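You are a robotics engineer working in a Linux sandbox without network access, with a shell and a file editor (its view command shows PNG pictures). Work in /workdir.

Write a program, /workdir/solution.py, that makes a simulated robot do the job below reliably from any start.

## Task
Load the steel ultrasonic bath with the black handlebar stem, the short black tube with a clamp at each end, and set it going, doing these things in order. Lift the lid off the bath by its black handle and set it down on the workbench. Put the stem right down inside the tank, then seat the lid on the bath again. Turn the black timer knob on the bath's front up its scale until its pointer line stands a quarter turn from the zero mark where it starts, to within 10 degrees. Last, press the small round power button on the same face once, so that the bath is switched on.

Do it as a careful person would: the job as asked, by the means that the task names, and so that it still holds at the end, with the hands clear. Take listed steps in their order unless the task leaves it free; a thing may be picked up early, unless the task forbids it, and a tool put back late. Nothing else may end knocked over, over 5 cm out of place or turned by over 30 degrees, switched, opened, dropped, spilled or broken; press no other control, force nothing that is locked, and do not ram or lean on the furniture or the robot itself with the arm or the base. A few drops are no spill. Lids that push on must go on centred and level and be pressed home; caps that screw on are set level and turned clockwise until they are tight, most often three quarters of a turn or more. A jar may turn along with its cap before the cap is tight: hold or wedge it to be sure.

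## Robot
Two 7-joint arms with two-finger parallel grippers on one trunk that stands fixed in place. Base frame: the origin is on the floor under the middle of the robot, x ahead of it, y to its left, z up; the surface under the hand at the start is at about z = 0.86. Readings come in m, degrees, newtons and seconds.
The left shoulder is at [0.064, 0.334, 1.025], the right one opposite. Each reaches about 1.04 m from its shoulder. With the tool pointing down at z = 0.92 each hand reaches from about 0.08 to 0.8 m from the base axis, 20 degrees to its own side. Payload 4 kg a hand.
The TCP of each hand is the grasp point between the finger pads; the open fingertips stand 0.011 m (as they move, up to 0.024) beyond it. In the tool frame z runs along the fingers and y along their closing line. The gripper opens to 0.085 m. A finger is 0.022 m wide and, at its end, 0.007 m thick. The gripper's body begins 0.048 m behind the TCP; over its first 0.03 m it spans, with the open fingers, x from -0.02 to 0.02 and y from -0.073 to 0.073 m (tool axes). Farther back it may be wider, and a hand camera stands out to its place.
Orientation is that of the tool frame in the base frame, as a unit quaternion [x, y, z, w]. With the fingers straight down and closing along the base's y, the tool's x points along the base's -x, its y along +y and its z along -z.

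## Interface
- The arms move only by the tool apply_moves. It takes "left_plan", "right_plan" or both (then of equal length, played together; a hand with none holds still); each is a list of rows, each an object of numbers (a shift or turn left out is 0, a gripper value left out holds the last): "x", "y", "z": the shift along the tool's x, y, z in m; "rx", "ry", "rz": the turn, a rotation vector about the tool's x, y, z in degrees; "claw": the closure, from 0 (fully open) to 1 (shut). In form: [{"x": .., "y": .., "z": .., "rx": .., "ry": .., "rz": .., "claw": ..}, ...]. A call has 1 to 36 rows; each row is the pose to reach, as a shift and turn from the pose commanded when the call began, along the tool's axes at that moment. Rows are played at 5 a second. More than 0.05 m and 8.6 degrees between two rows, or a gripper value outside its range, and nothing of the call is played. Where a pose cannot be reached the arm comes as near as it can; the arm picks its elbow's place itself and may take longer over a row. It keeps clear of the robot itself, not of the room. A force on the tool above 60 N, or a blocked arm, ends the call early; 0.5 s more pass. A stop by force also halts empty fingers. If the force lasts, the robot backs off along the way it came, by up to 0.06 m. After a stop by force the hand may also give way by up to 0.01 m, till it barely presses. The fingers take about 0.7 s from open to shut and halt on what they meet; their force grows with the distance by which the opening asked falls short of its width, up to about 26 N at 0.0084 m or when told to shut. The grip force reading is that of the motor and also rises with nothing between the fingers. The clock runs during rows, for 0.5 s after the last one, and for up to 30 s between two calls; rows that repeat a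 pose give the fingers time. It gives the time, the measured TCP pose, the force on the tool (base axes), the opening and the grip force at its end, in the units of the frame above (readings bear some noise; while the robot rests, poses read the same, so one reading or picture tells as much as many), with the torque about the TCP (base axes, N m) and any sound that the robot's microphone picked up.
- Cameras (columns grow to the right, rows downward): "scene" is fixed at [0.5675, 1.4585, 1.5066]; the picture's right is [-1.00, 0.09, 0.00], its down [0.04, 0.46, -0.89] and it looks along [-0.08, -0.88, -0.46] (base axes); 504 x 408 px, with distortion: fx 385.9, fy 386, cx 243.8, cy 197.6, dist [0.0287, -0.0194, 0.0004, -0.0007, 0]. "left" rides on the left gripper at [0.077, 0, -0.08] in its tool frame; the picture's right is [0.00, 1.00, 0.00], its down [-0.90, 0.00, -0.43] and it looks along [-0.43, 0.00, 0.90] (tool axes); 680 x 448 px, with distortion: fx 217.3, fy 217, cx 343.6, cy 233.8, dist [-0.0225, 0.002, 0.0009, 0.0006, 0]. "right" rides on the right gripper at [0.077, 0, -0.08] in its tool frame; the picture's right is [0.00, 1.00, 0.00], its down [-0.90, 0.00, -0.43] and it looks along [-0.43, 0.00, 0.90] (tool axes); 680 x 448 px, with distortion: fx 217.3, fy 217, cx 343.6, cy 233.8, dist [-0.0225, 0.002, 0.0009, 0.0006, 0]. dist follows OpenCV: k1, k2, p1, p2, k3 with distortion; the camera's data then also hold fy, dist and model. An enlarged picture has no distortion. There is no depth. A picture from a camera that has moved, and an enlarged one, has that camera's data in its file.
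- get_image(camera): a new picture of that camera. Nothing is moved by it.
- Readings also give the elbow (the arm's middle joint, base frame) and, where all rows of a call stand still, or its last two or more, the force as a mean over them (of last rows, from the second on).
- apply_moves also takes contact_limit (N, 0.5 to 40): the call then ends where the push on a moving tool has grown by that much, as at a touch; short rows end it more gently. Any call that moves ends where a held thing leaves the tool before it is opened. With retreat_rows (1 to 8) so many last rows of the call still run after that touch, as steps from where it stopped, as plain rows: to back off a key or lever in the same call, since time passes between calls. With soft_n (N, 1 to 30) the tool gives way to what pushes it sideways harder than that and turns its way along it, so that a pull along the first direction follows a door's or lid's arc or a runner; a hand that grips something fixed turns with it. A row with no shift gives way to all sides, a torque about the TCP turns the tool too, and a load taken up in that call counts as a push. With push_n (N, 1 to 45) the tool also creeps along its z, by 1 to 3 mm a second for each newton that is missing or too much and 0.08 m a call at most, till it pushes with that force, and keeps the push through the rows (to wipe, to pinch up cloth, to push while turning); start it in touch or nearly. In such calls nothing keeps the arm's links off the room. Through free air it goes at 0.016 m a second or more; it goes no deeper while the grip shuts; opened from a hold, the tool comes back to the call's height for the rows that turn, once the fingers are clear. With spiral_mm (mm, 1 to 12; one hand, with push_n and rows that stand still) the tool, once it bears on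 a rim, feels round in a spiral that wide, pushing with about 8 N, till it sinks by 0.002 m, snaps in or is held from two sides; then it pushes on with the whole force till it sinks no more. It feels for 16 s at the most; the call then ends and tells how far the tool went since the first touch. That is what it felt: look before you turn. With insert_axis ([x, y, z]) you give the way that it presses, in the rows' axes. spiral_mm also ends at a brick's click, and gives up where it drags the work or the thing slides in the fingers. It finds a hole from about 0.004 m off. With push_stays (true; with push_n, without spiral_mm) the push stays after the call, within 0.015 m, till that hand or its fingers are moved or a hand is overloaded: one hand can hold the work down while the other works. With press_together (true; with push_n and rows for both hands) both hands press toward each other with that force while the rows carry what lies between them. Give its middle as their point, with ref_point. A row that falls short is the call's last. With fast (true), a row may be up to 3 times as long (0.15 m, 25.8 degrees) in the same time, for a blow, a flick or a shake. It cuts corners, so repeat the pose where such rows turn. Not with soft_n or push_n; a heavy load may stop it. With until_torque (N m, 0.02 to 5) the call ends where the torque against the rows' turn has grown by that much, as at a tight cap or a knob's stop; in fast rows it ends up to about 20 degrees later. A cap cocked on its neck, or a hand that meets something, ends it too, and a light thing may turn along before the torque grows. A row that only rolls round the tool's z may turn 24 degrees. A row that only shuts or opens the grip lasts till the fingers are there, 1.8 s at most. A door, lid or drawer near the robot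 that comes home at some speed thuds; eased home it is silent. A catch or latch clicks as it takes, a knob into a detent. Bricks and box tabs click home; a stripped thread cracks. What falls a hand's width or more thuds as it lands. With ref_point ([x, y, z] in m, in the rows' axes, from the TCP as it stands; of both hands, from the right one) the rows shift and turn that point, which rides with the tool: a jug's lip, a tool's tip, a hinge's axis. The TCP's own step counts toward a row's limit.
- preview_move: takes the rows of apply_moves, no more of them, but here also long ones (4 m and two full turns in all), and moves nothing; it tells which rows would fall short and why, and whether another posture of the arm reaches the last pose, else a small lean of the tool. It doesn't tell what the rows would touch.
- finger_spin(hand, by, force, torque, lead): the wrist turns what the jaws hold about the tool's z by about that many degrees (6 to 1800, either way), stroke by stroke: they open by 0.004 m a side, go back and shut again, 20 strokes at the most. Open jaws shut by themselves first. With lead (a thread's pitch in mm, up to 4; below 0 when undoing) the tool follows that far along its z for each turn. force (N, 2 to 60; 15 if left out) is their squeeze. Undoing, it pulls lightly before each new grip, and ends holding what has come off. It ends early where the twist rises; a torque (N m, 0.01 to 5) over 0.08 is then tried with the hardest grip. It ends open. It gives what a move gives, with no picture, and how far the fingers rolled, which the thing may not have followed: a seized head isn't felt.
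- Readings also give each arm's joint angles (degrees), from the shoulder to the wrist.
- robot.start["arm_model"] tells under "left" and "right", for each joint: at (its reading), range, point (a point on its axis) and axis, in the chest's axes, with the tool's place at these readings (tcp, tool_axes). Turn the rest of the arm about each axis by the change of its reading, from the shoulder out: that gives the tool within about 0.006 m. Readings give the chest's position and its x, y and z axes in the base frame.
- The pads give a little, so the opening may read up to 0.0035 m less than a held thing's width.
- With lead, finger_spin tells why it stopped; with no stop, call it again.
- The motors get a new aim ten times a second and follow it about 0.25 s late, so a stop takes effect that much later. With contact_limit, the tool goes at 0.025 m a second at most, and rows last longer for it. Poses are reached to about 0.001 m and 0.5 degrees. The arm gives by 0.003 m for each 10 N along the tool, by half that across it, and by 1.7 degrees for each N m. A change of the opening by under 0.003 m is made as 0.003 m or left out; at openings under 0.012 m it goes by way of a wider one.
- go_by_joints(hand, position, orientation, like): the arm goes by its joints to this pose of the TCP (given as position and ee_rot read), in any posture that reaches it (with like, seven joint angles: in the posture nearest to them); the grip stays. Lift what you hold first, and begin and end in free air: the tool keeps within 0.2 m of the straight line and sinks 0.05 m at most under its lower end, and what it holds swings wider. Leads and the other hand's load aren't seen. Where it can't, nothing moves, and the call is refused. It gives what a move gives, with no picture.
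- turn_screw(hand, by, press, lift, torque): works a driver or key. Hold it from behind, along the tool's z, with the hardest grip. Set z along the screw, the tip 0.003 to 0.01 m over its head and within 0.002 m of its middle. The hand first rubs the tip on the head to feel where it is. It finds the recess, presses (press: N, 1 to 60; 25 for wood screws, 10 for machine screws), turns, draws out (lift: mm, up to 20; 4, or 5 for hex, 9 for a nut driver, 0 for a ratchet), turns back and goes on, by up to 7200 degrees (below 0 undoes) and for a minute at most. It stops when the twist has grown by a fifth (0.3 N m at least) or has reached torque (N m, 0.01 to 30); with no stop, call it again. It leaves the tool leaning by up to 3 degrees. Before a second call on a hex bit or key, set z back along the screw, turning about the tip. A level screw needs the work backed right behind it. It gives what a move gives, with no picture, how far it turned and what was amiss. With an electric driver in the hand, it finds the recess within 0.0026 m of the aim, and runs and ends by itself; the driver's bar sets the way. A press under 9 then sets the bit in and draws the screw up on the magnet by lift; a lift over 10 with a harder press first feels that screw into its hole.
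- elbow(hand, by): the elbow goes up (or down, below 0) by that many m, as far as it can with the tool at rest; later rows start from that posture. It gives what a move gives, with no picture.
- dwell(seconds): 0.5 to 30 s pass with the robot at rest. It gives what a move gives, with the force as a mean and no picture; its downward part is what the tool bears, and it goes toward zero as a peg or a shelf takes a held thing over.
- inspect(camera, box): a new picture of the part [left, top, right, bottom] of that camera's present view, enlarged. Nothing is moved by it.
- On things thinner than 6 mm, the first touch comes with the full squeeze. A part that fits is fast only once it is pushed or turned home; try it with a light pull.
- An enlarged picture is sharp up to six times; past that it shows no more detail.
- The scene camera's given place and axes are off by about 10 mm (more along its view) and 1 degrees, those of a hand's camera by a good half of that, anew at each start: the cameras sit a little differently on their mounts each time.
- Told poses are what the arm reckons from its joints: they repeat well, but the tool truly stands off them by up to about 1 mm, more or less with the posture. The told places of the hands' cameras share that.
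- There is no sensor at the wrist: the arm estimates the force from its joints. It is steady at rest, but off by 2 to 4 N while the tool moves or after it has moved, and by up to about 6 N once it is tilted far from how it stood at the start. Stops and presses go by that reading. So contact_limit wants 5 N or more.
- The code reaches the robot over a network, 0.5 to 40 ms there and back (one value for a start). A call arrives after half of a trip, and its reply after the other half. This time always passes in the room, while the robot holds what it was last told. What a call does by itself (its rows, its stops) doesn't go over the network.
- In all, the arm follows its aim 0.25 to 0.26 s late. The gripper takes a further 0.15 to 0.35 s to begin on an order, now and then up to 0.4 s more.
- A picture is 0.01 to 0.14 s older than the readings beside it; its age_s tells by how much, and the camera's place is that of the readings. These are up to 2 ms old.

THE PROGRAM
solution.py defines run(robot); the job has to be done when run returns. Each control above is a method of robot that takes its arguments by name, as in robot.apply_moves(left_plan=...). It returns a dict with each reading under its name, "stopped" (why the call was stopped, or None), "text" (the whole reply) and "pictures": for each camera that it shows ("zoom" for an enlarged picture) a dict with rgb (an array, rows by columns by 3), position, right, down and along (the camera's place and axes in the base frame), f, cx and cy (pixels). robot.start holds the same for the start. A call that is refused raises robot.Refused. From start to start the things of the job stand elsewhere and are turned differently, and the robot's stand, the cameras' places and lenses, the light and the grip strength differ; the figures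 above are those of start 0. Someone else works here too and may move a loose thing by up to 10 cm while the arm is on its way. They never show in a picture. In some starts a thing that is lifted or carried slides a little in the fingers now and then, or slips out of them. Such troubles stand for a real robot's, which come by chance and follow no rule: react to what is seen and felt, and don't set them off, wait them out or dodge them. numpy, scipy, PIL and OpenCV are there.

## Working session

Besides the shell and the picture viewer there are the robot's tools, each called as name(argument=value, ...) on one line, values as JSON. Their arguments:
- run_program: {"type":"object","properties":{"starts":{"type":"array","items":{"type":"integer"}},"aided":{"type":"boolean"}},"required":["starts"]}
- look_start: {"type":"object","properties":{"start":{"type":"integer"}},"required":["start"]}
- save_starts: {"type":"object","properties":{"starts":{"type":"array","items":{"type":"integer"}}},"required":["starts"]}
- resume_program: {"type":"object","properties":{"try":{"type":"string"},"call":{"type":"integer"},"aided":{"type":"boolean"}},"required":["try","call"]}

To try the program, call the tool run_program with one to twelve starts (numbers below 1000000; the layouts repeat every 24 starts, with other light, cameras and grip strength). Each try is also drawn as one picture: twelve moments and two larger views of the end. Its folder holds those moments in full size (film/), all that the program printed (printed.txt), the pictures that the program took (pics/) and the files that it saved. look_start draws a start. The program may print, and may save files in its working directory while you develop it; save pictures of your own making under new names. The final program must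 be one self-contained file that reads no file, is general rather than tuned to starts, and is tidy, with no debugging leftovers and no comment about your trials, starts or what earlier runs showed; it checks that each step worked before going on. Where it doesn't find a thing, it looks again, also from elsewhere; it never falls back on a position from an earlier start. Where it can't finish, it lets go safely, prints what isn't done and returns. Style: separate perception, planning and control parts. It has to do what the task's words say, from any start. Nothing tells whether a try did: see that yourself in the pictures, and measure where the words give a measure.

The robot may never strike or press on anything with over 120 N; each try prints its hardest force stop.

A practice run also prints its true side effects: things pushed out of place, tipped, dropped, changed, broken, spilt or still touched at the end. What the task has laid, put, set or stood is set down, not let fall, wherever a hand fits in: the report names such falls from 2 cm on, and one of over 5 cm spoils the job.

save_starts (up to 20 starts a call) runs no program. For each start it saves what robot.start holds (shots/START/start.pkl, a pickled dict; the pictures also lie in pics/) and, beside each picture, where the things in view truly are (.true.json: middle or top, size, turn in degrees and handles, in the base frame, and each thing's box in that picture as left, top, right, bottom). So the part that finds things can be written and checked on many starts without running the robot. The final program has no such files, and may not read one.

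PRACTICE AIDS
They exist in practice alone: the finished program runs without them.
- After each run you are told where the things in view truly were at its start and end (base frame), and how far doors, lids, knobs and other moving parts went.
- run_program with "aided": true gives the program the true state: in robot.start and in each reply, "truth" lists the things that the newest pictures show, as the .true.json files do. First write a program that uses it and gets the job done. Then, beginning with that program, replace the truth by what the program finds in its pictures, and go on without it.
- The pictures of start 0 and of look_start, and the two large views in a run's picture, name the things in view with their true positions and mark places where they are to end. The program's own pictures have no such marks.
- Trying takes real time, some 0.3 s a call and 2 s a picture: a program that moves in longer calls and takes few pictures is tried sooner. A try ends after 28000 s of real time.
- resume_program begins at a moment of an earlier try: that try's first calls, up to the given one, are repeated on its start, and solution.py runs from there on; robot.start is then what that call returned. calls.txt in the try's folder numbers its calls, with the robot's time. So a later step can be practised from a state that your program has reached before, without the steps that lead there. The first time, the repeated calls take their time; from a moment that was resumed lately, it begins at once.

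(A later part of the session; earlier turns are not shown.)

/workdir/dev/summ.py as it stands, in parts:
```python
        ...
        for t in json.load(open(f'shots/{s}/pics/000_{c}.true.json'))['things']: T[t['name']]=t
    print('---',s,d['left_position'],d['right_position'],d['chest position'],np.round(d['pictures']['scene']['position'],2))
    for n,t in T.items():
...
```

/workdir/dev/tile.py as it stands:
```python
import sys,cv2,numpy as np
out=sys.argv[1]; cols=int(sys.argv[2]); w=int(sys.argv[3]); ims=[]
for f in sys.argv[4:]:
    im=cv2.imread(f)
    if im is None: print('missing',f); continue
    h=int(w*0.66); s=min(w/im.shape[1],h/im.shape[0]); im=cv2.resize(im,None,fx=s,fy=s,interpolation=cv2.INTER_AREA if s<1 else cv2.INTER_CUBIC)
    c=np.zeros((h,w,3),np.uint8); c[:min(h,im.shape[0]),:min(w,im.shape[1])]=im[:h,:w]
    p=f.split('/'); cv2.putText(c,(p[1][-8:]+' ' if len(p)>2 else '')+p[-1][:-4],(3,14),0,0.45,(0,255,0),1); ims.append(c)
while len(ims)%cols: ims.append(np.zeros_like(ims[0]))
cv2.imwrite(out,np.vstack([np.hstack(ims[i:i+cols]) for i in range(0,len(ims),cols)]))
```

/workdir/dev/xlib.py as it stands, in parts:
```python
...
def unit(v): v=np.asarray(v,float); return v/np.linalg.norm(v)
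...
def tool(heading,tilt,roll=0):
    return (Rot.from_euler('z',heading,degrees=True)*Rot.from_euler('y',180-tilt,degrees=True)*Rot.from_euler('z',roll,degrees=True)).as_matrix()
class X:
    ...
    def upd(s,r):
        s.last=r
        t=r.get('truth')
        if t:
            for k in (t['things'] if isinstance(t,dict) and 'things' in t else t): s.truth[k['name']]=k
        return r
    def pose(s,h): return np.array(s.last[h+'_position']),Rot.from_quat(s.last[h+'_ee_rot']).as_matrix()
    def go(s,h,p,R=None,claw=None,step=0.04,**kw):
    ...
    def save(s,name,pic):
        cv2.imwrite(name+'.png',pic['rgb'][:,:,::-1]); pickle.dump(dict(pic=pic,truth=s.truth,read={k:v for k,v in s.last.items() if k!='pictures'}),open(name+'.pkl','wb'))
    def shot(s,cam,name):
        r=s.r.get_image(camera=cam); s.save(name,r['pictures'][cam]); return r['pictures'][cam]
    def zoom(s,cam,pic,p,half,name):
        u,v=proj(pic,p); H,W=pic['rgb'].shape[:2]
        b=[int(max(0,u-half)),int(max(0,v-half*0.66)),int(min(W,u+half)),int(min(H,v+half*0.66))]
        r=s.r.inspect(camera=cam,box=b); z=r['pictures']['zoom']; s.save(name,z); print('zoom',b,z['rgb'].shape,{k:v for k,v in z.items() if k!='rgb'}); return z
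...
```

run_program(starts=[18], aided=true)

```text
start 18: the program ran to its end; ended at 38 s after 33 calls; force stops 0; side effects: none; picture: runs/004_start18/film.png
truly, at the start (base frame, m): bath lid middle [0.771, -0.241, 1.056], turned -89.0 degrees; plywood workbench top [0.65, 0.35, 0.86], turned -90.0 degrees; handlebar stem middle [0.355, -0.118, 0.881], turned -79.0 degrees; ultrasonic bath middle [0.771, -0.241, 0.95], turned -89.0 degrees; ultrasonic bath timer knob middle [0.675, -0.276, 0.892], turned to 0.0 degrees (shut 0.0, open 270.0); ultrasonic bath power button middle [0.682, -0.337, 0.886], slid to -0.0 (shut 0.0, open 0.002); thickness gauge plunger middle [0.4, -0.32, 1.01], slid to -0.0 (shut 0.0, open 0.03); thickness gauge power button middle [0.38, -0.342, 0.955], slid to -0.0 (shut 0.0, open 0.003); feeler arm middle [0.551, -0.58, 1.025], turned to 105.0 degrees (shut -3.0, open 105.0); nail brush middle [0.3, 0.25, 0.877], turned 0.0 degrees; run-out handwheel middle [0.367, -0.584, 0.895], turned to 60.0 degrees (shut 0.0, open 360.0); brake rotor middle [0.566, 0.175, 0.861], turned -90.0 degrees
truly, at the end (base frame, m): bath lid middle [0.535, -0.08, 0.876], turned -88.0 degrees; plywood workbench top [0.65, 0.35, 0.86], turned -90.0 degrees; handlebar stem middle [0.355, -0.118, 0.881], turned -79.0 degrees; ultrasonic bath middle [0.771, -0.241, 0.95], turned -89.0 degrees; ultrasonic bath timer knob middle [0.675, -0.276, 0.892], turned to 0.0 degrees (shut 0.0, open 270.0); ultrasonic bath power button middle [0.682, -0.337, 0.886], slid to -0.0 (shut 0.0, open 0.002); thickness gauge plunger middle [0.4, -0.32, 1.01], slid to -0.0 (shut 0.0, open 0.03); thickness gauge power button middle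 [0.38, -0.342, 0.955], slid to -0.0 (shut 0.0, open 0.003); nail brush middle [0.3, 0.25, 0.877], turned 0.0 degrees; brake rotor middle [0.566, 0.175, 0.861], turned -90.0 degrees; worn out brake pad middle [0.4, 0.35, 0.862], turned -90.0 degrees; glazed brake pad middle [0.4, 0.42, 0.862], turned -90.0 degrees
truly, parts that move: ultrasonic bath timer knob turns from 0 (shut) to 270 (open) degrees: 0 at the start, 0 to 0 on the way, 0 at the end; ultrasonic bath power button slides from 0 (shut) to 2 (open) mm: -0 at the start, -0 to -0 on the way, -0 at the end; thickness gauge plunger slides from 0 (shut) to 30 (open) mm: -0 at the start, -0 to -0 on the way, -0 at the end; thickness gauge power button slides from 0 (shut) to 3 (open) mm: -0 at the start, -0 to -0 on the way, -0 at the end; feeler arm turns from -3 (shut) to 105 (open) degrees: 105 at the start, 105 to 105 on the way, 105 at the end; run-out handwheel turns from 0 (shut) to 360 (open) degrees: 60 at the start, 60 to 60 on the way, 60 at the end; shock pump handle slides from 0 (shut) to 90 (open) mm: 0 at the start, 0 to 0 on the way, 0 at the end; spray bottle trigger turns from 0 (shut) to 20 (open) degrees: -0 at the start, -0 to -0 on the way, -0 at the end
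kness gauge power button', 'centre': [0.38, -0.342, 0.955], 'moves': 'slides', 'axis': [1.0, 0.0, 0.0], 'now': -0.0, 'shut_open': [0.0, 0.003]}
{'name': 'feeler arm', 'centre': [0.551, -0.58, 1.025], 'handles': [[0.571, -0.58, 1.033]], 'moves': 'turns', 'axis': [0.0, 1.0, 0.0], 'pivot': [0.538, -0.58, 0.978], 'now': 105.0, 'shut_open': [-3.0, 105.0]}
{'name': 'nail brush', 'centre': [0.3, 0.25, 0.877], 'size': [0.095, 0.036, 0.034], 'yaw': 0.0, 'tilt': 0, 'foot_top_z': [0.86, 0.894]}
{'name': 'run-out handwheel', 'centre': [0.367, -0.584, 0.895], 'handles': [[0.307, -0.688, 0.913]], 'moves': 'turns', 'axis': [0.0, 0.0, 1.0], 'pivot': [0.37, -0.58, 0.86], 'now': 60.0, 'shut_open': [0.0, 360.0]}
{'name': 'brake rotor', 'centre': [0.566, 0.175, 0.861], 'size': [0.179, 0.181, 0.002], 'yaw': -90.0, 'tilt': 0, 'foot_top_z': [0.86, 0.862]}
{'name': 'worn out brake pad', 'centre': [0.4, 0.35, 0.862], 'size': [0.044, 0.047, 0.004], 'yaw': -90.0, 'tilt': 0, 'foot_top_z': [0.86, 0.864]}
{'name': 'glazed brake pad', 'centre': [0.4, 0.42, 0.862], 'size': [0.044, 0.047, 0.004], 'yaw': -90.0, 'tilt': 0, 'foot_top_z': [0.86, 0.864]}
{'name': 'shock pump handle', 'centre': [1.0, -0.18, 1.102], 'handles': [[1.0, -0.18, 1.108]], 'moves': 'slides', 'axis': [0.0, 0.0, -1.0], 'now': 0.0, 'shut_open': [0.0, 0.09]}
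{'name': 'ultrasonic bath cord', 'centre': [0.987, -0.298, 0.914], 'corners': [[1.086, -0.39, 0.99], [0.892, -0.221, 0.873], [0.861, -0.24, 0.89], [1.085, -0.392, 0.983]], 'top_z': 0.99}
{'name': 'spray bottle trigger', 'centre': [0.98, 0.009, 1.085], 'handles': [[0.98, 0.016, 1.08]], 'moves': 'turns', 'axis': [-1.0, 0.0, 0.0], 'pivot': [0.98, 0.005, 1.108], 'now': -0.0, 'shut_open': [0.0, 20.0]}
{'name': 'spray bottle', 'centre': [0.98, -0.028, 0.995], 'size': [0.111, 0.058, 0.27], 'yaw': -90.0, 'tilt': 0, 'foot_top_z': [0.86, 1.13]}
{'name': 'ultrasonic bath plug', 'centre': [1.097, -0.39, 1.02], 'size': [0.036, 0.04, 0.043], 'yaw': -90.0, 'tilt': 90, 'foot_top_z': [1.0, 1.04]}
{'name': 'rotors drawer', 'centre': [0.436, 0.086, 0.746], 'handles': [[0.199, 0.086, 0.75]], 'moves': 'slides', 'axis': [-1.0, 0.0, 0.0], 'now': 0.0, 'shut_open': [0.0, 0.36]}
{'name': 'bicycle saddle', 'centre': [0.812, 0.165, 0.888], 'size': [0.134, 0.285, 0.06], 'yaw': -90.0, 'tilt': 0, 'foot_top_z': [0.858, 0.918]}
{'name': 'wire brush', 'centre': [1.053, -0.519, 1.334], 'size': [0.266, 0.03, 0.04], 'yaw': 0.0, 'tilt': 88, 'foot_top_z': [1.201, 1.467], 'handles': [[1.064, -0.519, 1.41]]}
```

```bash
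cd /workdir; d=runs/004_start18; head -26 $d/printed.txt | cut -c1-220;  python3 dev/tile.py view/t.png 3 600 $d/b{2,3,5,6,7,8,10,12,14}.png
```

```text
go left [0.3  0.35 1.25] err [-0.0005  0.0004 -0.0004] 0.23 None F [0.1, 1.3, 2.4] w 0.0851 q [40.6, -10.2, 34.1, 76.1, 6.0, 112.2, 175.4] t 2.6 []
go right [ 0.5  -0.24  1.2 ] err [ 0.      0.0009 -0.0002] 0.24 None F [-1.7, -1.2, -0.1] w 0.0851 q [146.1, -21.3, 108.0, 66.7, 26.2, 96.7, 105.9] t 4.8 []
go right [ 0.741 -0.242  1.14 ] err [ 0.0001 -0.0001  0.0004] 0.52 None F [-0.3, -0.9, 1.0] w 0.038 q [172.0, -44.7, 128.8, 36.3, 42.6, 87.9, 70.9] t 6.7 []
go right [ 0.772 -0.241  1.064] err [-0.0024  0.0004  0.011 ] 0.33 stopped in row 3 (right hand): the force on the tool changed by as much as was asked; the commanded pose now lies on the row's line, as far along as the 
claw 1 0.0076 34.6 [0.5, 0.9, 2.4]
go right [ 0.771 -0.241  1.126] err [-0.0005  0.0002 -0.0035] 0.62 None F [1.3, -1.0, -2.6] w 0.0076 q [175.2, -49.7, 129.2, 28.5, 45.2, 88.9, 74.2] t 13.9 []
[0.3, -0.8, -2.8]
{'name': 'bath lid', 'centre': [0.775, -0.241, 1.103], 'size': [0.262, 0.168, 0.031], 'yaw': -88.0, 'tilt': 1, 'foot_top_z': [1.085, 1.12], 'handles': [[0.775, -0.241, 1.113]]}
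go right [ 0.53 -0.08  1.12] err [0.0007 0.0004 0.0017] 0.22 None F [0.2, -0.1, -1.9] w 0.0076 q [172.5, -25.2, 116.6, 78.4, 40.1, 76.7, 35.0] t 17.3 []
go right [ 0.53 -0.08  0.93] err [0.     0.0011 0.    ] 0.22 None F [0.5, 0.1, -1.4] w 0.0076 q [174.4, -37.3, 120.5, 102.5, 61.0, 55.1, 10.7] t 19.0 []
go right [ 0.53 -0.08  0.87] err [0.0007 0.0004 0.0258] 0.52 stopped in row 2 (right hand): the force on the tool changed by as much as was asked; the commanded pose now lies on the row's line, as far along as the tool g
{'name': 'bath lid', 'centre': [0.535, -0.08, 0.876], 'size': [0.262, 0.168, 0.031], 'yaw': -88.0, 'tilt': 0, 'foot_top_z': [0.86, 0.891], 'handles': [[0.535, -0.08, 0.886]]}
claw 0.55 0.0388 0.1 [-0.6, 0.7, 2.5]
go right [ 0.508 -0.08   0.972] err [ 0.0003  0.0001 -0.0005] 0.21 None F [0.3, -1.4, -0.7] w 0.0388 q [170.6, -34.0, 113.0, 102.0, 57.3, 60.6, 12.3] t 23.6 []
{'name': 'bath lid', 'centre': [0.535, -0.08, 0.876], 'size': [0.262, 0.168, 0.031], 'yaw': -88.0, 'tilt': 0, 'foot_top_z': [0.86, 0.891], 'handles': [[0.535, -0.08, 0.886]]}
go right [ 0.53 -0.15  1.15] err [-0.0006  0.0005  0.    ] 0.15 None F [0.3, 1.1, -1.0] w 0.0851 q [162.0, -38.3, 92.7, 65.9, 48.4, 101.0, 83.5] t 25.6 []
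go right [ 0.701 -0.242  1.14 ] err [ 0.0008 -0.0012  0.0005] 0.11 None F [-0.1, 1.5, 1.5] w 0.0851 q [162.2, -50.6, 91.5, 47.6, 69.4, 97.7, 147.9] t 27.5 []
go right [ 0.831 -0.24   1.12 ] err [-0.0003  0.0001  0.0009] 0.28 None F [1.3, -2.0, -0.1] w 0.0851 q [175.0, -58.6, 97.8, 24.3, 79.8, 87.2, 161.3] t 29.6 []
go right [ 0.771 -0.241  1.12 ] err [ 0.      0.     -0.0007] 0.43 None F [0.8, -1.2, -0.1] w 0.0851 q [166.9, -53.9, 98.6, 40.5, 71.6, 89.3, 62.6] t 33.6 []
zoom [221, 157, 481, 329] (408, 504, 3) {'position': array([ 0.0975, -0.7952,  1.4639]), 'right': array([ 0.7986, -0.6018,  0.    ]), 'down': array([-0.24  , -0.3184, -0.9171]), 'along': array([ 0.5519,  0.7324, -0.3987]
go right [ 0.45 -0.15  1.15] err [-0.0001 -0.0001  0.0012] 0.12 None F [0.5, -0.9, 1.2] w 0.0851 q [159.2, -37.2, 87.7, 69.9, 39.4, 107.1, 76.5] t 36.0 []
go right [ 0.355 -0.118  1.001] err [-0.0012  0.001   0.0002] 0.26 None F [0.0, 0.2, -0.3] w 0.0851 q [158.8, -48.1, 76.9, 105.3, 46.5, 89.1, 91.4] t 38.1 []
zoom [211, 131, 471, 302] (449, 680, 3) {'position': array([ 0.2775, -0.117 ,  1.0815]), 'right': array([-0.0036,  1.    ,  0.0024]), 'down': array([0.9021, 0.0022, 0.4316]), 'along': array([ 0.4316,  0.0037, -0.9021]), 
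zoom [65, 308, 185, 387] (408, 504, 3) {'position': array([ 0.0975, -0.7952,  1.4639]), 'right': array([ 0.7986, -0.6018,  0.    ]), 'down': array([-0.24  , -0.3184, -0.9171]), 'along': array([ 0.5519,  0.7324, -0.3987])
{'name': 'bath lid', 'centre': [0.535, -0.08, 0.876], 'size': [0.262, 0.168, 0.031], 'yaw': -88.0, 'tilt': 0, 'foot_top_z': [0.86, 0.891], 'handles': [[0.535, -0.08, 0.886]]}
{'name': 'plywood workbench', 'top': [0.65, 0.35, 0.86], 'size': [1.1, 0.86], 'yaw': -90.0}
```

View /workdir/view/t.png

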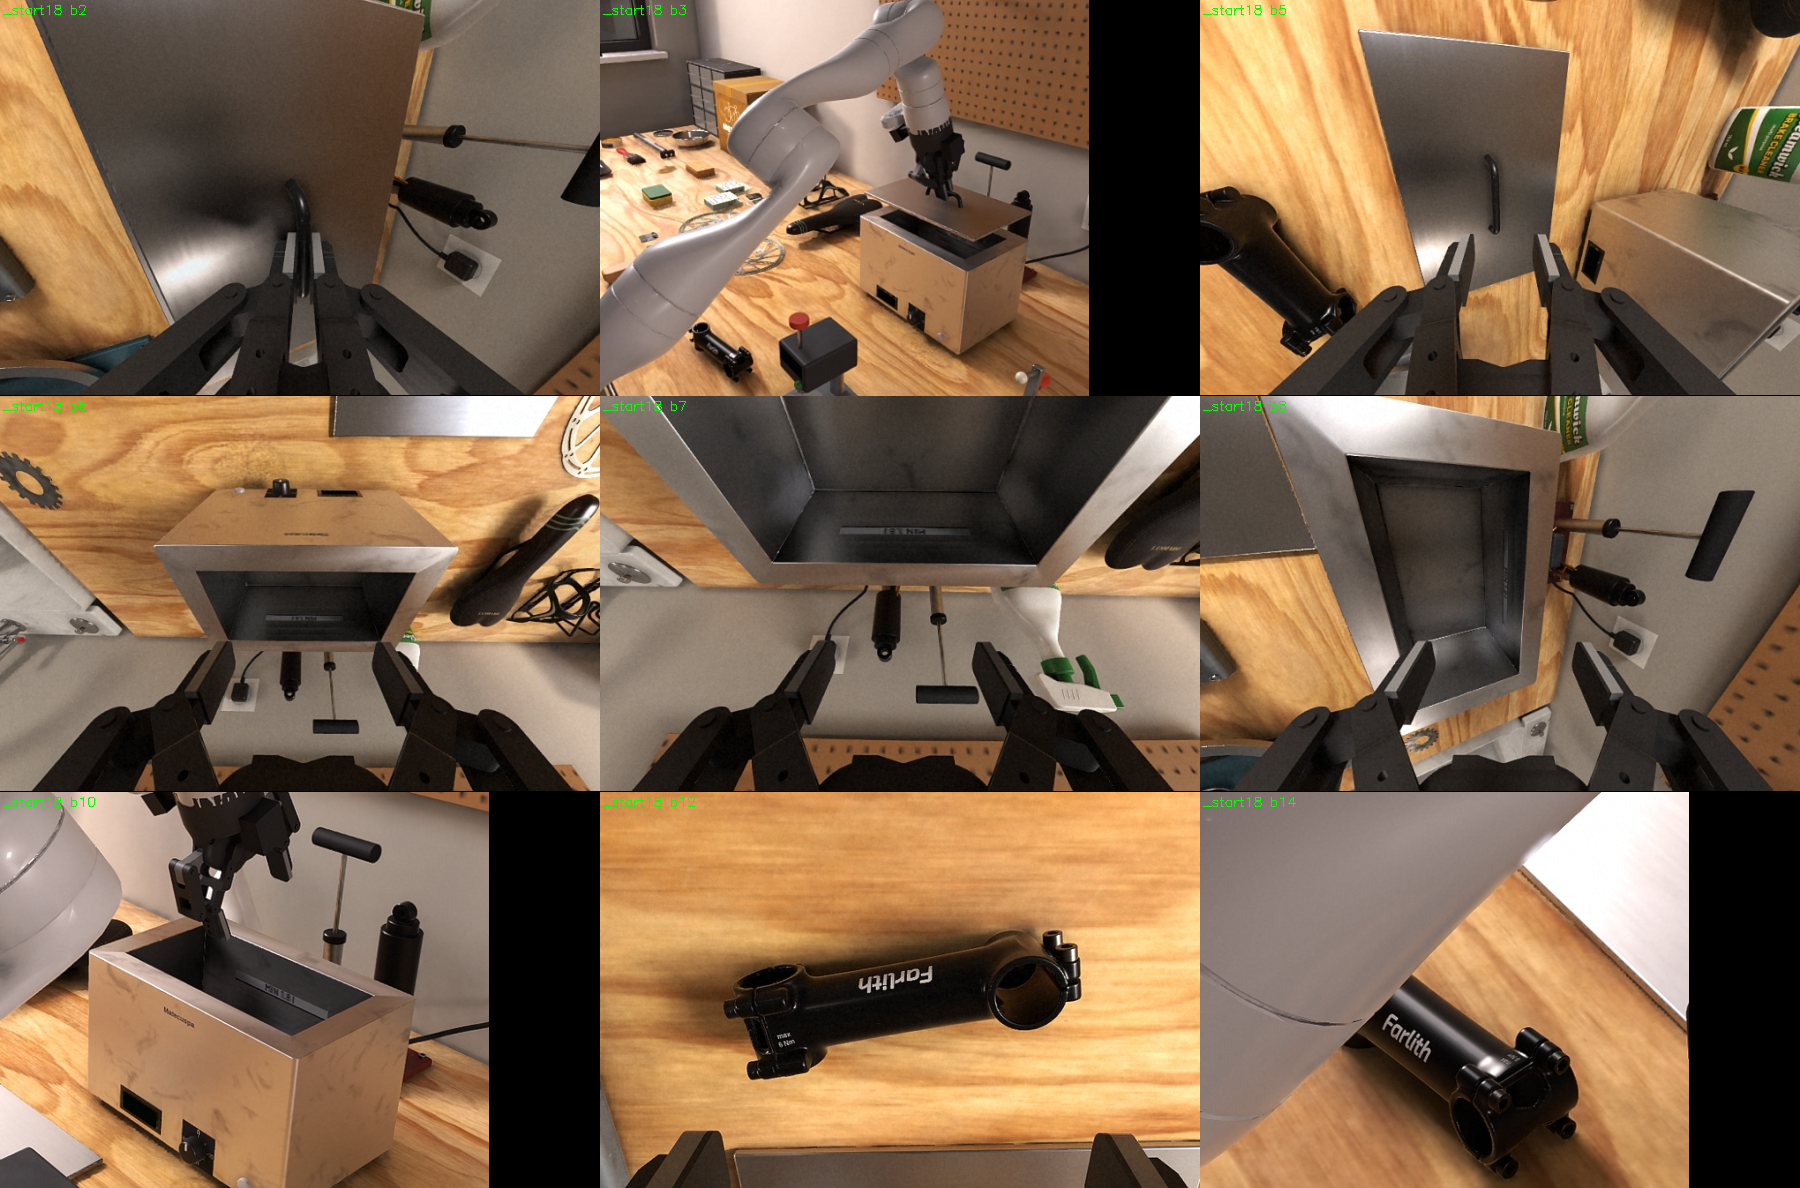

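```bash
cd /workdir; cat dev/xlib.py - > solution.py <<'E'
def run(robot):
    x=X(robot)
    P=np.array([0.42,-0.2,1.15])
    x.go('right',P,tool(0,0,0),claw=0.62)
    x.go('left',[0.42,0.2,1.25],tool(0,0,0))
    # left camera looks along -y at the right gripper
    Rl=tool(-90,62,0)
    x.go('left',[0.42,0.1,1.22],tool(-45,30,0))
    x.go('left',[0.42,0.06,1.27],Rl)
    for i,(roll,claw) in enumerate([(0,0.62),(90,0.62),(90,0),(90,1),(180,1),(270,0.5)]):
        x.go('right',P,tool(0,0,roll),claw=claw); x.claw('right',claw)
        p=x.shot('left',f'g{i}'); x.zoom('left',p,P+[0,0,0.1],150,f'gz{i}')
    x.go('right',P,tool(0,0,180),claw=0)
    x.go('right',P,tool(0,0,90),claw=0)
    x.go('left',[0.42,0.15,1.25],tool(-45,30,0))
    x.go('left',[0.3,0.35,1.25],tool(0,0,0))
    V=[([0.40,-0.2,1.25],tool(0,0,0)),([0.45,-0.45,1.2],tool(20,10,0)),([0.5,-0.3,1.15],tool(0,0,45)),([0.5,-0.2,1.15],tool(0,0,90)),([0.45,-0.1,1.1],tool(0,0,150)),([0.45,-0.05,1.15],tool(-40,30,60)),([0.5,0.0,1.05],tool(-50,30,0)),([0.55,-0.15,1.2],tool(0,-10,0)),([0.3,-0.2,1.12],tool(0,20,0))]
    for i,(p,R) in enumerate(V):
        x.go('right',p,R); x.shot('right',f'v{i}')
E
```

```text
(no output)
```

run_program(starts=[18], aided=true)

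```text
start 18: the program ran to its end; ended at 59 s after 50 calls; force stops 0; side effects: none; picture: runs/005_start18/film.png
truly, at the start (base frame, m): bath lid middle [0.771, -0.241, 1.056], turned -89.0 degrees; plywood workbench top [0.65, 0.35, 0.86], turned -90.0 degrees; handlebar stem middle [0.355, -0.118, 0.881], turned -79.0 degrees; ultrasonic bath middle [0.771, -0.241, 0.95], turned -89.0 degrees; ultrasonic bath timer knob middle [0.675, -0.276, 0.892], turned to 0.0 degrees (shut 0.0, open 270.0); ultrasonic bath power button middle [0.682, -0.337, 0.886], slid to -0.0 (shut 0.0, open 0.002); thickness gauge plunger middle [0.4, -0.32, 1.01], slid to -0.0 (shut 0.0, open 0.03); thickness gauge power button middle [0.38, -0.342, 0.955], slid to -0.0 (shut 0.0, open 0.003); feeler arm middle [0.551, -0.58, 1.025], turned to 105.0 degrees (shut -3.0, open 105.0); nail brush middle [0.3, 0.25, 0.877], turned 0.0 degrees; run-out handwheel middle [0.367, -0.584, 0.895], turned to 60.0 degrees (shut 0.0, open 360.0); brake rotor middle [0.566, 0.175, 0.861], turned -90.0 degrees
truly, at the end (base frame, m): bath lid middle [0.771, -0.241, 1.056], turned -89.0 degrees; plywood workbench top [0.65, 0.35, 0.86], turned -90.0 degrees; handlebar stem middle [0.355, -0.118, 0.881], turned -79.0 degrees; ultrasonic bath middle [0.771, -0.241, 0.95], turned -89.0 degrees; ultrasonic bath timer knob middle [0.675, -0.276, 0.892], turned to 0.0 degrees (shut 0.0, open 270.0); ultrasonic bath power button middle [0.682, -0.337, 0.886], slid to -0.0 (shut 0.0, open 0.002); thickness gauge plunger middle [0.4, -0.32, 1.01], slid to -0.0 (shut 0.0, open 0.03); thickness gauge power button middle [0.38, -0.342, 0.955], slid to -0.0 (shut 0.0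, open 0.003); nail brush middle [0.3, 0.25, 0.877], turned 0.0 degrees; worn out brake pad middle [0.4, 0.35, 0.862], turned -90.0 degrees; glazed brake pad middle [0.4, 0.42, 0.862], turned -90.0 degrees; run-out handwheel middle [0.367, -0.584, 0.895], turned to 60.0 degrees (shut 0.0, open 360.0)
truly, parts that move: ultrasonic bath timer knob turns from 0 (shut) to 270 (open) degrees: 0 at the start, 0 to 0 on the way, 0 at the end; ultrasonic bath power button slides from 0 (shut) to 2 (open) mm: -0 at the start, -0 to -0 on the way, -0 at the end; thickness gauge plunger slides from 0 (shut) to 30 (open) mm: -0 at the start, -0 to -0 on the way, -0 at the end; thickness gauge power button slides from 0 (shut) to 3 (open) mm: -0 at the start, -0 to -0 on the way, -0 at the end; feeler arm turns from -3 (shut) to 105 (open) degrees: 105 at the start, 105 to 105 on the way, 105 at the end; run-out handwheel turns from 0 (shut) to 360 (open) degrees: 60 at the start, 60 to 60 on the way, 60 at the end; run-out zero button slides from 0 (shut) to 3 (open) mm: -0 at the start, -0 to -0 on the way, -0 at the end; rotors drawer slides from 0 (shut) to 360 (open) mm: 0 at the start, 0 to 0 on the way, 0 at the end
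 187.9, 'age_s': 0.035}
go right [ 0.42 -0.2   1.15] err [ 0.0002 -0.0001 -0.0003] 0.16 None F [0.5, 1.2, 1.3] w 0.0426 q [155.7, -12.6, 126.5, 78.4, 10.3, 94.0, -117.9] t 27.5 []
claw 0.5 0.0426 0.2 [0.7, 0.9, 1.2]
zoom [193, 151, 493, 349] (449, 680, 3) {'position': array([0.4199, 0.1674, 1.2396]), 'right': array([1.    , 0.0016, 0.0054]), 'down': array([-0.0053, -0.0484,  0.9988]), 'along': array([ 0.0019, -0.9988, -0.0484]), 'f': 484.4, 'cx': 341.8, 'cy': 187.9, 'age_s': 0.043}
go right [ 0.42 -0.2   1.15] err [-0.0005  0.0001  0.0007] 0.28 None F [0.3, -0.6, -2.1] w 0.0847 q [144.6, -19.5, 103.4, 78.6, 19.3, 96.3, -38.5] t 31.5 []
go right [ 0.42 -0.2   1.15] err [ 0.0003  0.     -0.0006] 0.4 None F [-0.1, -0.4, 1.0] w 0.0847 q [145.6, -36.1, 78.5, 78.4, 36.7, 106.1, 32.3] t 34.6 []
go left [0.42 0.15 1.25] err [ 0.0002 -0.0003  0.0007] 0.44 None F [0.5, 0.4, 1.5] w 0.0851 q [-33.5, 45.4, -135.7, 81.3, 58.5, 102.8, 147.5] t 36.9 []
go left [0.3  0.35 1.25] err [0.0005 0.0005 0.0003] 0.28 None F [1.0, 0.5, 1.4] w 0.0851 q [-83.9, 23.5, -122.3, 73.7, 22.6, 117.4, 150.4] t 39.0 []
go right [ 0.4  -0.2   1.25] err [ 0.0001 -0.0001 -0.0001] 0.38 None F [0.7, -0.2, -0.8] w 0.0847 q [149.9, -24.2, 91.0, 59.1, 27.1, 117.4, 134.4] t 42.1 []
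go right [ 0.45 -0.45  1.2 ] err [ 0.0003 -0.0004  0.0013] 0.4 None F [0.3, 1.5, 0.4] w 0.0847 q [108.8, -41.5, 64.6, 71.8, 45.2, 110.2, 175.4] t 44.3 []
go right [ 0.5  -0.3   1.15] err [0.     0.     0.0002] 0.31 None F [-0.9, -1.1, 0.6] w 0.0847 q [141.4, -32.0, 101.3, 67.5, 32.6, 103.4, 104.9] t 46.9 []
go right [ 0.5  -0.2   1.15] err [-0.0008  0.0003  0.0002] 0.26 None F [0.9, -2.0, -0.4] w 0.0847 q [160.1, -28.9, 116.3, 63.8, 26.0, 101.1, 54.7] t 48.9 []
go right [ 0.45 -0.1   1.1 ] err [0.0004 0.0003 0.0001] 0.16 None F [0.1, 1.4, 0.7] w 0.0847 q [172.5, -27.3, 120.1, 74.2, 23.5, 91.2, -18.9] t 51.3 []
go right [ 0.45 -0.05  1.15] err [ 0.0012 -0.0376 -0.0348] 42.14 None F [-0.8, -0.8, -2.0] w 0.0847 q [175.4, -41.5, 91.5, 70.6, 49.7, 108.5, -26.1] t 52.8 []
go right [0.5  0.   1.05] err [-0.0474 -0.0872  0.0652] 88.24 None F [-0.4, 0.5, 0.0] w 0.0847 q [175.5, -41.6, 91.5, 70.4, 49.9, 108.6, -25.5] t 53.6 []
go right [ 0.55 -0.15  1.2 ] err [-0.0304  0.0174 -0.0253] 40.32 None F [-0.7, 0.9, -1.9] w 0.0847 q [175.2, -42.5, 102.2, 42.8, 42.2, 117.4, 94.6] t 57.2 []
go right [ 0.3  -0.2   1.12] err [-0.0004 -0.0001 -0.0005] 0.46 None F [3.0, 0.3, 0.9] w 0.0847 q [121.9, -32.2, 37.7, 111.7, 39.5, 93.1, 94.2] t 59.2 []
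```

```bash
cd /workdir; cat > dev/cam0.py <<'E'
import numpy as np, cv2, pickle
from scipy.spatial.transform import Rotation as Rot
from scipy.optimize import least_squares
class View:
    def __init__(s,pic,d=np.zeros(6)):
        s.pic=pic; s.rgb=pic['rgb']; s.R0=np.column_stack([pic['right'],pic['down'],pic['along']]); u,_,vt=np.linalg.svd(s.R0); s.R0=u@vt; s.p0=np.array(pic['position'])
        s.K=np.array([[pic['f'],0,pic['cx']],[0,pic.get('fy',pic['f']),pic['cy']],[0,0,1.]]); s.dist=np.array(pic.get('dist',np.zeros(5)),float); s.set(d)
    def set(s,d): s.R=s.R0@Rot.from_rotvec(d[3:6]).as_matrix(); s.p=s.p0+s.R0@d[:3]
    def proj(s,P):
        c=(np.asarray(P,float)-s.p)@s.R; z=np.maximum(c[...,2],1e-3); x=c[...,0]/z; y=c[...,1]/z; k=s.dist; r2=np.minimum(x*x+y*y,5); g=1+k[0]*r2+k[1]*r2*r2
        return np.stack([s.K[0,0]*(x*g+2*k[2]*x*y+k[3]*(r2+2*x*x))+s.K[0,2], s.K[1,1]*(y*g+k[2]*(r2+2*y*y)+2*k[3]*x*y)+s.K[1,2]],-1)
    def norm(s,uv):
        n=cv2.undistortPointsIter(np.asarray(uv,float).reshape(-1,1,2),s.K,s.dist,None,None,(3,30,1e-9))[:,0]; return np.c_[n,np.ones(len(n))]
    def plane(s,o,a,b,na,nb,res):
        i,j=np.meshgrid(np.arange(na),np.arange(nb)); P=np.array(o)+i[...,None]*res*np.array(a)+j[...,None]*res*np.array(b)
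        uv=s.proj(P).astype(np.float32); return cv2.remap(s.rgb,uv[...,0],uv[...,1],cv2.INTER_CUBIC)
def load(f): return pickle.load(open(f,'rb'))
def calib(views,z0=0.86):
    sift=cv2.SIFT_create(4000,contrastThreshold=0.01); F=[]
    for v in views:
        o=np.array([0.15,-0.9,z0]); im=v.plane(o,[0,1,0],[1,0,0],900,600,0.0015); g=cv2.cvtColor(im,cv2.COLOR_RGB2GRAY)
        k,d=sift.detectAndCompute(g,cv2.erode((g>40).astype(np.uint8),np.ones((9,9))))
        xy=np.array([q.pt for q in k]); P=np.c_[o[0]+xy[:,1]*0.0015,o[1]+xy[:,0]*0.0015,np.full(len(xy),z0)]
        F.append((P,d,v.norm(v.proj(P))))
    M=[]
    for i in range(len(views)):
        for j in range(i):
            m=cv2.BFMatcher().knnMatch(F[i][1],F[j][1],k=2)
            a=np.array([(p.queryIdx,p.trainIdx) for p,q in m if p.distance<0.8*q.distance]).reshape(-1,2)
            a=a[np.linalg.norm(F[i][0][a[:,0]]-F[j][0][a[:,1]],axis=1)<0.04]
            if len(a): M.append((i,j,F[i][2][a[:,0]],F[j][2][a[:,1]]))
    def res(x):
        for v in views: v.set(x[:6])
        out=[]
        for i,j,a,b in M:
            def hit(v,n): r=n@v.R.T; return v.p+r*((x[6]-v.p[2])/r[:,2:])
            out.append((hit(views[i],a)-hit(views[j],b))[:,:2].ravel())
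        return np.concatenate(out)*1000
    x=np.r_[np.zeros(6),z0]
    for sc in (5,2,1): x=least_squares(res,x,loss='cauchy',f_scale=sc,x_scale=1e-3).x
    r=res(x); print('n',len(r)//2,'med',np.median(abs(r)),'d',np.round(x[:3]*1000,2),np.round(np.degrees(x[3:6]),2),'z',x[6]); return x
E
cat > dev/t1.py <<'E'
import sys; sys.path.insert(0,'dev')
from cam0 import *
d='runs/005_start18/'
V=[View(load(d+f'v{i}.pkl')['pic']) for i in range(9)]
x=calib(V); calib([View(v.pic) for v in V[:5]]); calib([View(v.pic) for v in V[4:]]); np.save('dev/c18.npy',x)
def grid(im,o,res,step=0.01,sa=1,sb=1):
    im=im.copy(); ov=im.copy()
    for ax in (0,1):
        n=im.shape[1-ax]; s=(sa,sb)[ax]
        for k in range(-200,200):
            i=int(round((k*step-o[ax])*s/res))
            if 0<=i<n:
                col=(255,255,0) if k%5==0 else (0,255,255)
                cv2.line(ov,(i,0) if ax==0 else (0,i),(i,9999) if ax==0 else (9999,i),col,1)
                if k%2==0: cv2.putText(im,str(int(round(k*step*1000))),(i-8,10) if ax==0 else (0,i+3),0,0.33,(0,255,0),1)
    return cv2.addWeighted(im,0.8,ov,0.2,0)
ims=[]
for i in (0,1,2,3):
    q=load(d+f'gz{i}.pkl'); v=View(q['pic']); P=np.array(q['read']['right_position'])
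    im=v.plane(P+[-0.11,0,0.24],[1,0,0],[0,0,-1],440,560,0.0005); im=(255*(im/255.)**0.55).astype(np.uint8)
    ims.append(grid(im,(-0.11,0.24),0.0005,sb=-1))
cv2.imwrite('view/t.png',np.hstack(ims)[:,:,::-1])
E
python3 dev/t1.py
```

```text
n 11800 med 0.5872850180798084 d [ 0.53  0.13 -1.04] [ 0.07 -0.18 -0.22] z 0.8605056395072297
n 2662 med 0.576889991917573 d [ 0.73 -1.69  2.74] [ 0.04 -0.16 -0.33] z 0.8565419571393014
n 4157 med 0.5188795110366157 d [ 0.88  0.56 -0.48] [ 0.15 -0.27 -0.12] z 0.8606527716106176
```

View /workdir/view/t.png

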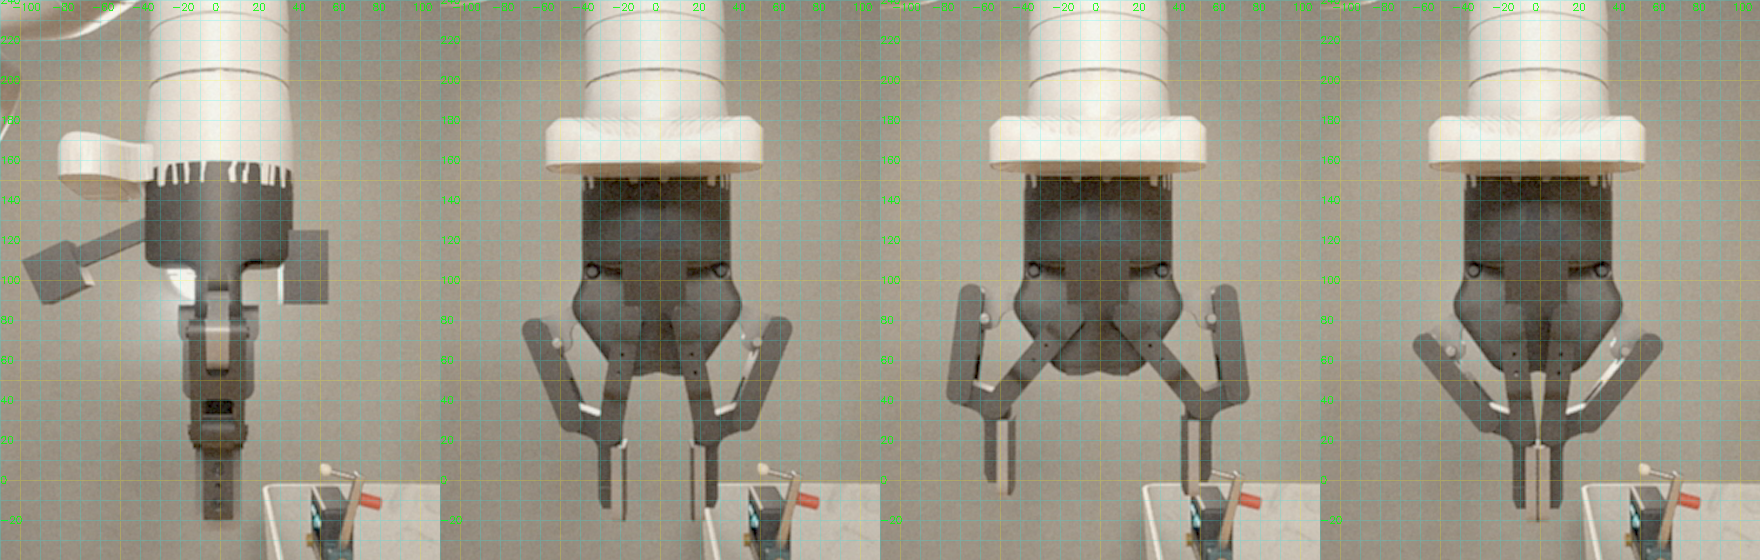

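```bash
cd /workdir; cat >> dev/cam0.py <<'E'
def grid(im,o,res,step=0.01,sa=1,sb=1):
    im=im.copy(); ov=im.copy()
    for ax in (0,1):
        n=im.shape[1-ax]; s=(sa,sb)[ax]
        for k in range(-200,200):
            i=int(round((k*step-o[ax])*s/res))
            if 0<=i<n:
                col=(255,255,0) if k%5==0 else (0,255,255)
                cv2.line(ov,(i,0) if ax==0 else (0,i),(i,9999) if ax==0 else (9999,i),col,1)
                if k%2==0: cv2.putText(im,str(int(round(k*step*1000))),(i-8,10) if ax==0 else (0,i+3),0,0.33,(0,255,0),1)
    return cv2.addWeighted(im,0.85,ov,0.15,0)
def gam(im,g=0.6): return (255*(im/255.)**g).astype(np.uint8)
E
cat > dev/t2.py <<'E'
import sys; sys.path.insert(0,'dev')
from cam0 import *
x=np.load('dev/c18.npy'); d='runs/004_start18/'
c=np.array([0.771,-0.241,0.86]); a=np.radians(-89.3); ex=np.array([np.cos(a),np.sin(a),0]); ey=np.array([-np.sin(a),np.cos(a),0]); ez=np.array([0,0,1.])
def top(f,z):
    v=View(load(f)['pic'],x); return grid(gam(v.plane(c-0.15*ex+0.1*ey+z*ez,ex,-ey,600,400,0.0005)),(-0.15,0.1),0.0005,sb=-1)
def front(f,y):
    v=View(load(f)['pic'],x); return grid(gam(v.plane(c-0.15*ex+y*ey+0.19*ez,ex,-ez,600,400,0.0005)),(-0.15,0.19),0.0005,sb=-1)
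r1=np.hstack([top(d+'b6.pkl',0.18),top(d+'b8.pkl',0.18),top('runs/003_start18/a3.pkl',0.183)])
r2=np.hstack([top(d+'b7.pkl',0.09),top(d+'b8.pkl',0.09),front('runs/003_start18/a2.pkl',-0.088)])
cv2.imwrite('view/t.png',np.vstack([r1,r2])[:,:,::-1])
E
python3 dev/t2.py
```

```text
(no output)
```

View /workdir/view/t.png

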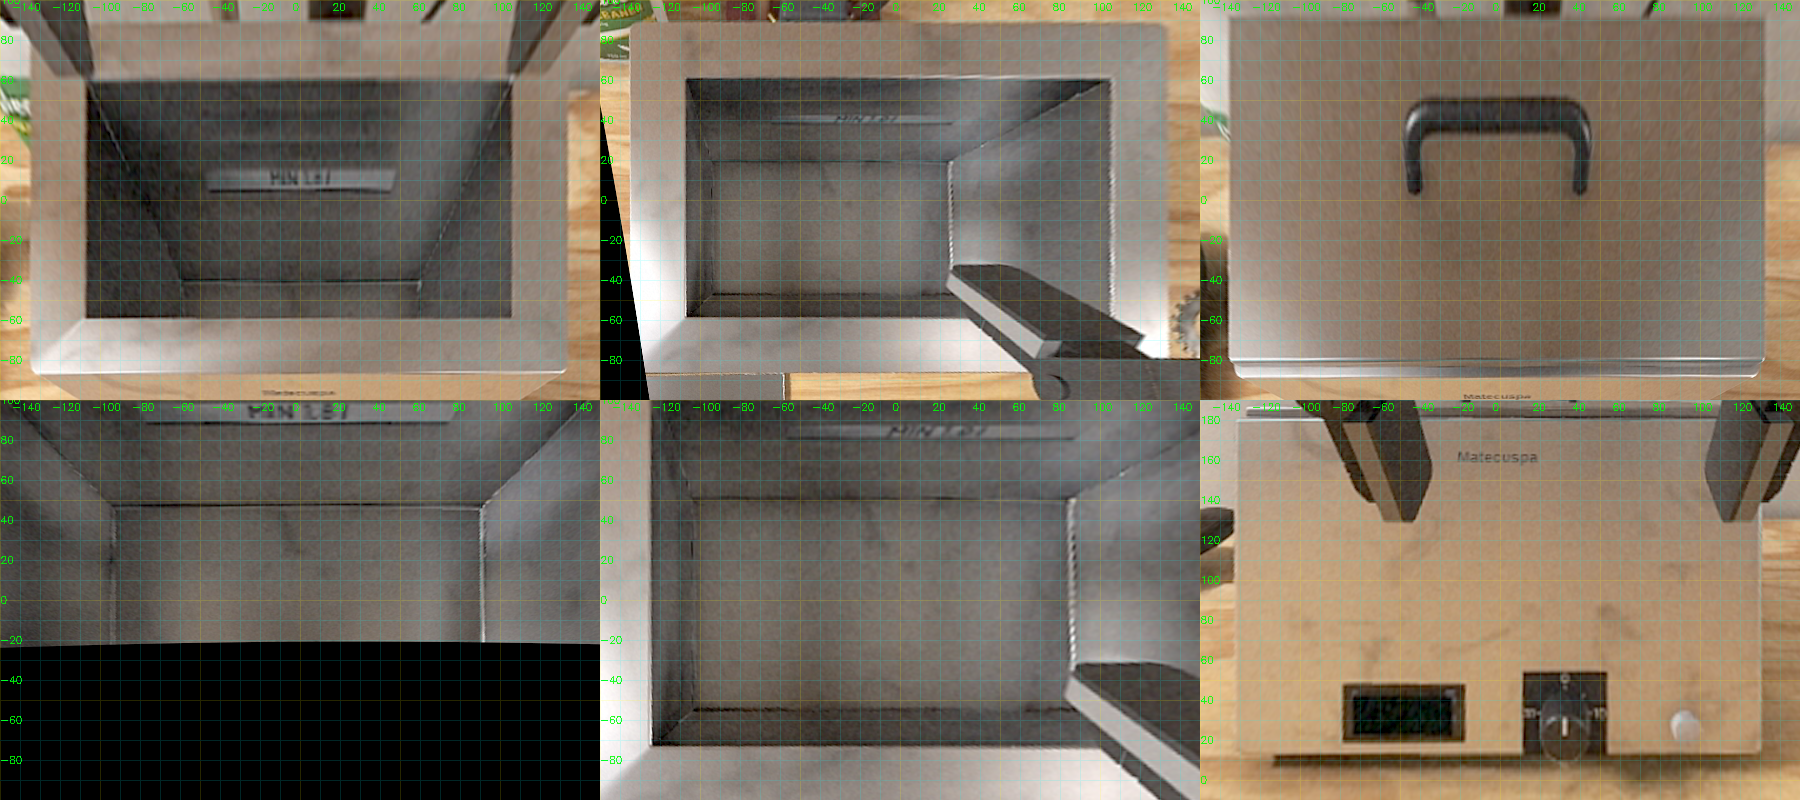

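```bash
cd /workdir; cat > dev/kin0.py <<'E'
class Chain:
    def __init__(s,m,chest):
        s.at=np.radians(m['at']); s.lim=np.radians(m['range']); s.pt=np.array(m['point'])+chest; s.ax=np.array([unit(a) for a in m['axis']])
        s.tcp=np.array(m['tcp'])+chest; s.R=np.array(m['tool_axes']).T
    def fk(s,q):
        R=np.eye(3); t=np.zeros(3); P=[];A=[]
        for i in range(7):
            P.append(R@s.pt[i]+t); A.append(R@s.ax[i])
            Ri=cv2.Rodrigues(s.ax[i]*(q[i]-s.at[i]))[0]; t=R@(s.pt[i]-Ri@s.pt[i])+t; R=R@Ri
        return R@s.tcp+t,R@s.R,np.array(P),np.array(A)
    def ik(s,p,R,q,pref=None,n=60):
        q=np.array(q,float)
        for it in range(n):
            p1,R1,P,A=s.fk(q); e=np.r_[p-p1,0.3*cv2.Rodrigues(R@R1.T)[0].ravel()]
            J=np.vstack([np.cross(A,p1-P).T,0.3*A.T]); Ji=J.T@np.linalg.inv(J@J.T+1e-4*np.eye(6))
            dq=Ji@e+(np.eye(7)-Ji@J)@(-0.3*q*np.array([0,0,1,0,0.3,0,0]))*(it<n-10)
            q=np.clip(q+dq*min(1,0.3/(abs(dq).max()+1e-9)),s.lim[:,0]+0.03,s.lim[:,1]-0.03)
        return q,np.linalg.norm(e)
def gj(x,h,p,R):
    ch=Chain(x.r.start['arm_model'][h] if 'arm_model' in x.r.start else ARM[h],np.array(x.last['chest position']))
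    b=min((ch.ik(np.array(p),R,np.radians([0,20,0,70,0,80,a])) for a in(-90,0,90)),key=lambda t:t[1]+1e-4*abs(t[0][6]))
    r=x.upd(x.r.go_by_joints(hand=h,position=list(map(float,p)),orientation=Rot.from_matrix(R).as_quat().tolist(),like=np.degrees(b[0]).tolist()))
    print('gj',np.round(np.degrees(b[0]),1),round(b[1],4),r[h+'_joint angles'],r['time_s'],np.round(x.pose(h)[0]-p,4),r['stopped'])
E
cat dev/xlib.py dev/kin0.py - > solution.py <<'E'
def run(robot):
    x=X(robot)
    T=x.truth; b=T['ultrasonic bath']; c=np.array(b['centre']); yaw=b['yaw']; hd=yaw+90
    ax=np.array([np.cos(np.radians(hd)),np.sin(np.radians(hd)),0])
    gj(x,'left',[0.3,0.45,1.2],tool(0,0))
    h=np.array(T['bath lid']['handles'][0])
    R=tool(hd,22,90)
    gj(x,'right',h-R[:,2]*0.12,R)
    x.go('right',h-R[:,2]*0.05,R,claw=0.7)
    x.go('right',h-R[:,2]*0.008,R,contact_limit=10)
    x.claw('right',1); 
    x.go('right',h+[0,0,0.06]-ax*0.0,R,step=0.01)
    x.go('right',[0.56,0.0,1.12],R)
    x.go('right',[0.56,-0.05,0.93],R)
    x.go('right',[0.56,-0.05,0.87],R,contact_limit=6)
    x.claw('right',0.7)
    p0,_=x.pose('right')
    x.go('right',p0-R[:,2]*0.06+[0,0,0.1],R)
    s=np.array(T['handlebar stem']['centre']); sy=T['handlebar stem']['yaw']
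    x.go('right',s+[0,0,0.15],tool(sy+90,0,0),claw=0)
    for i,(d,R) in enumerate([([0.077,0,0.07],tool(sy+90,0,0)),([-0.06,0,0.08],tool(sy+90,35,0)),([0,0.077,0.08],tool(sy+90,0,90)),([-0.077,0,0.07],tool(sy+90,0,180))]):
        x.go('right',s+d,R); p=x.shot('right',f'c{i}'); x.zoom('right',p,s,130,f'cz{i}')
E
```

```text
(no output)
```

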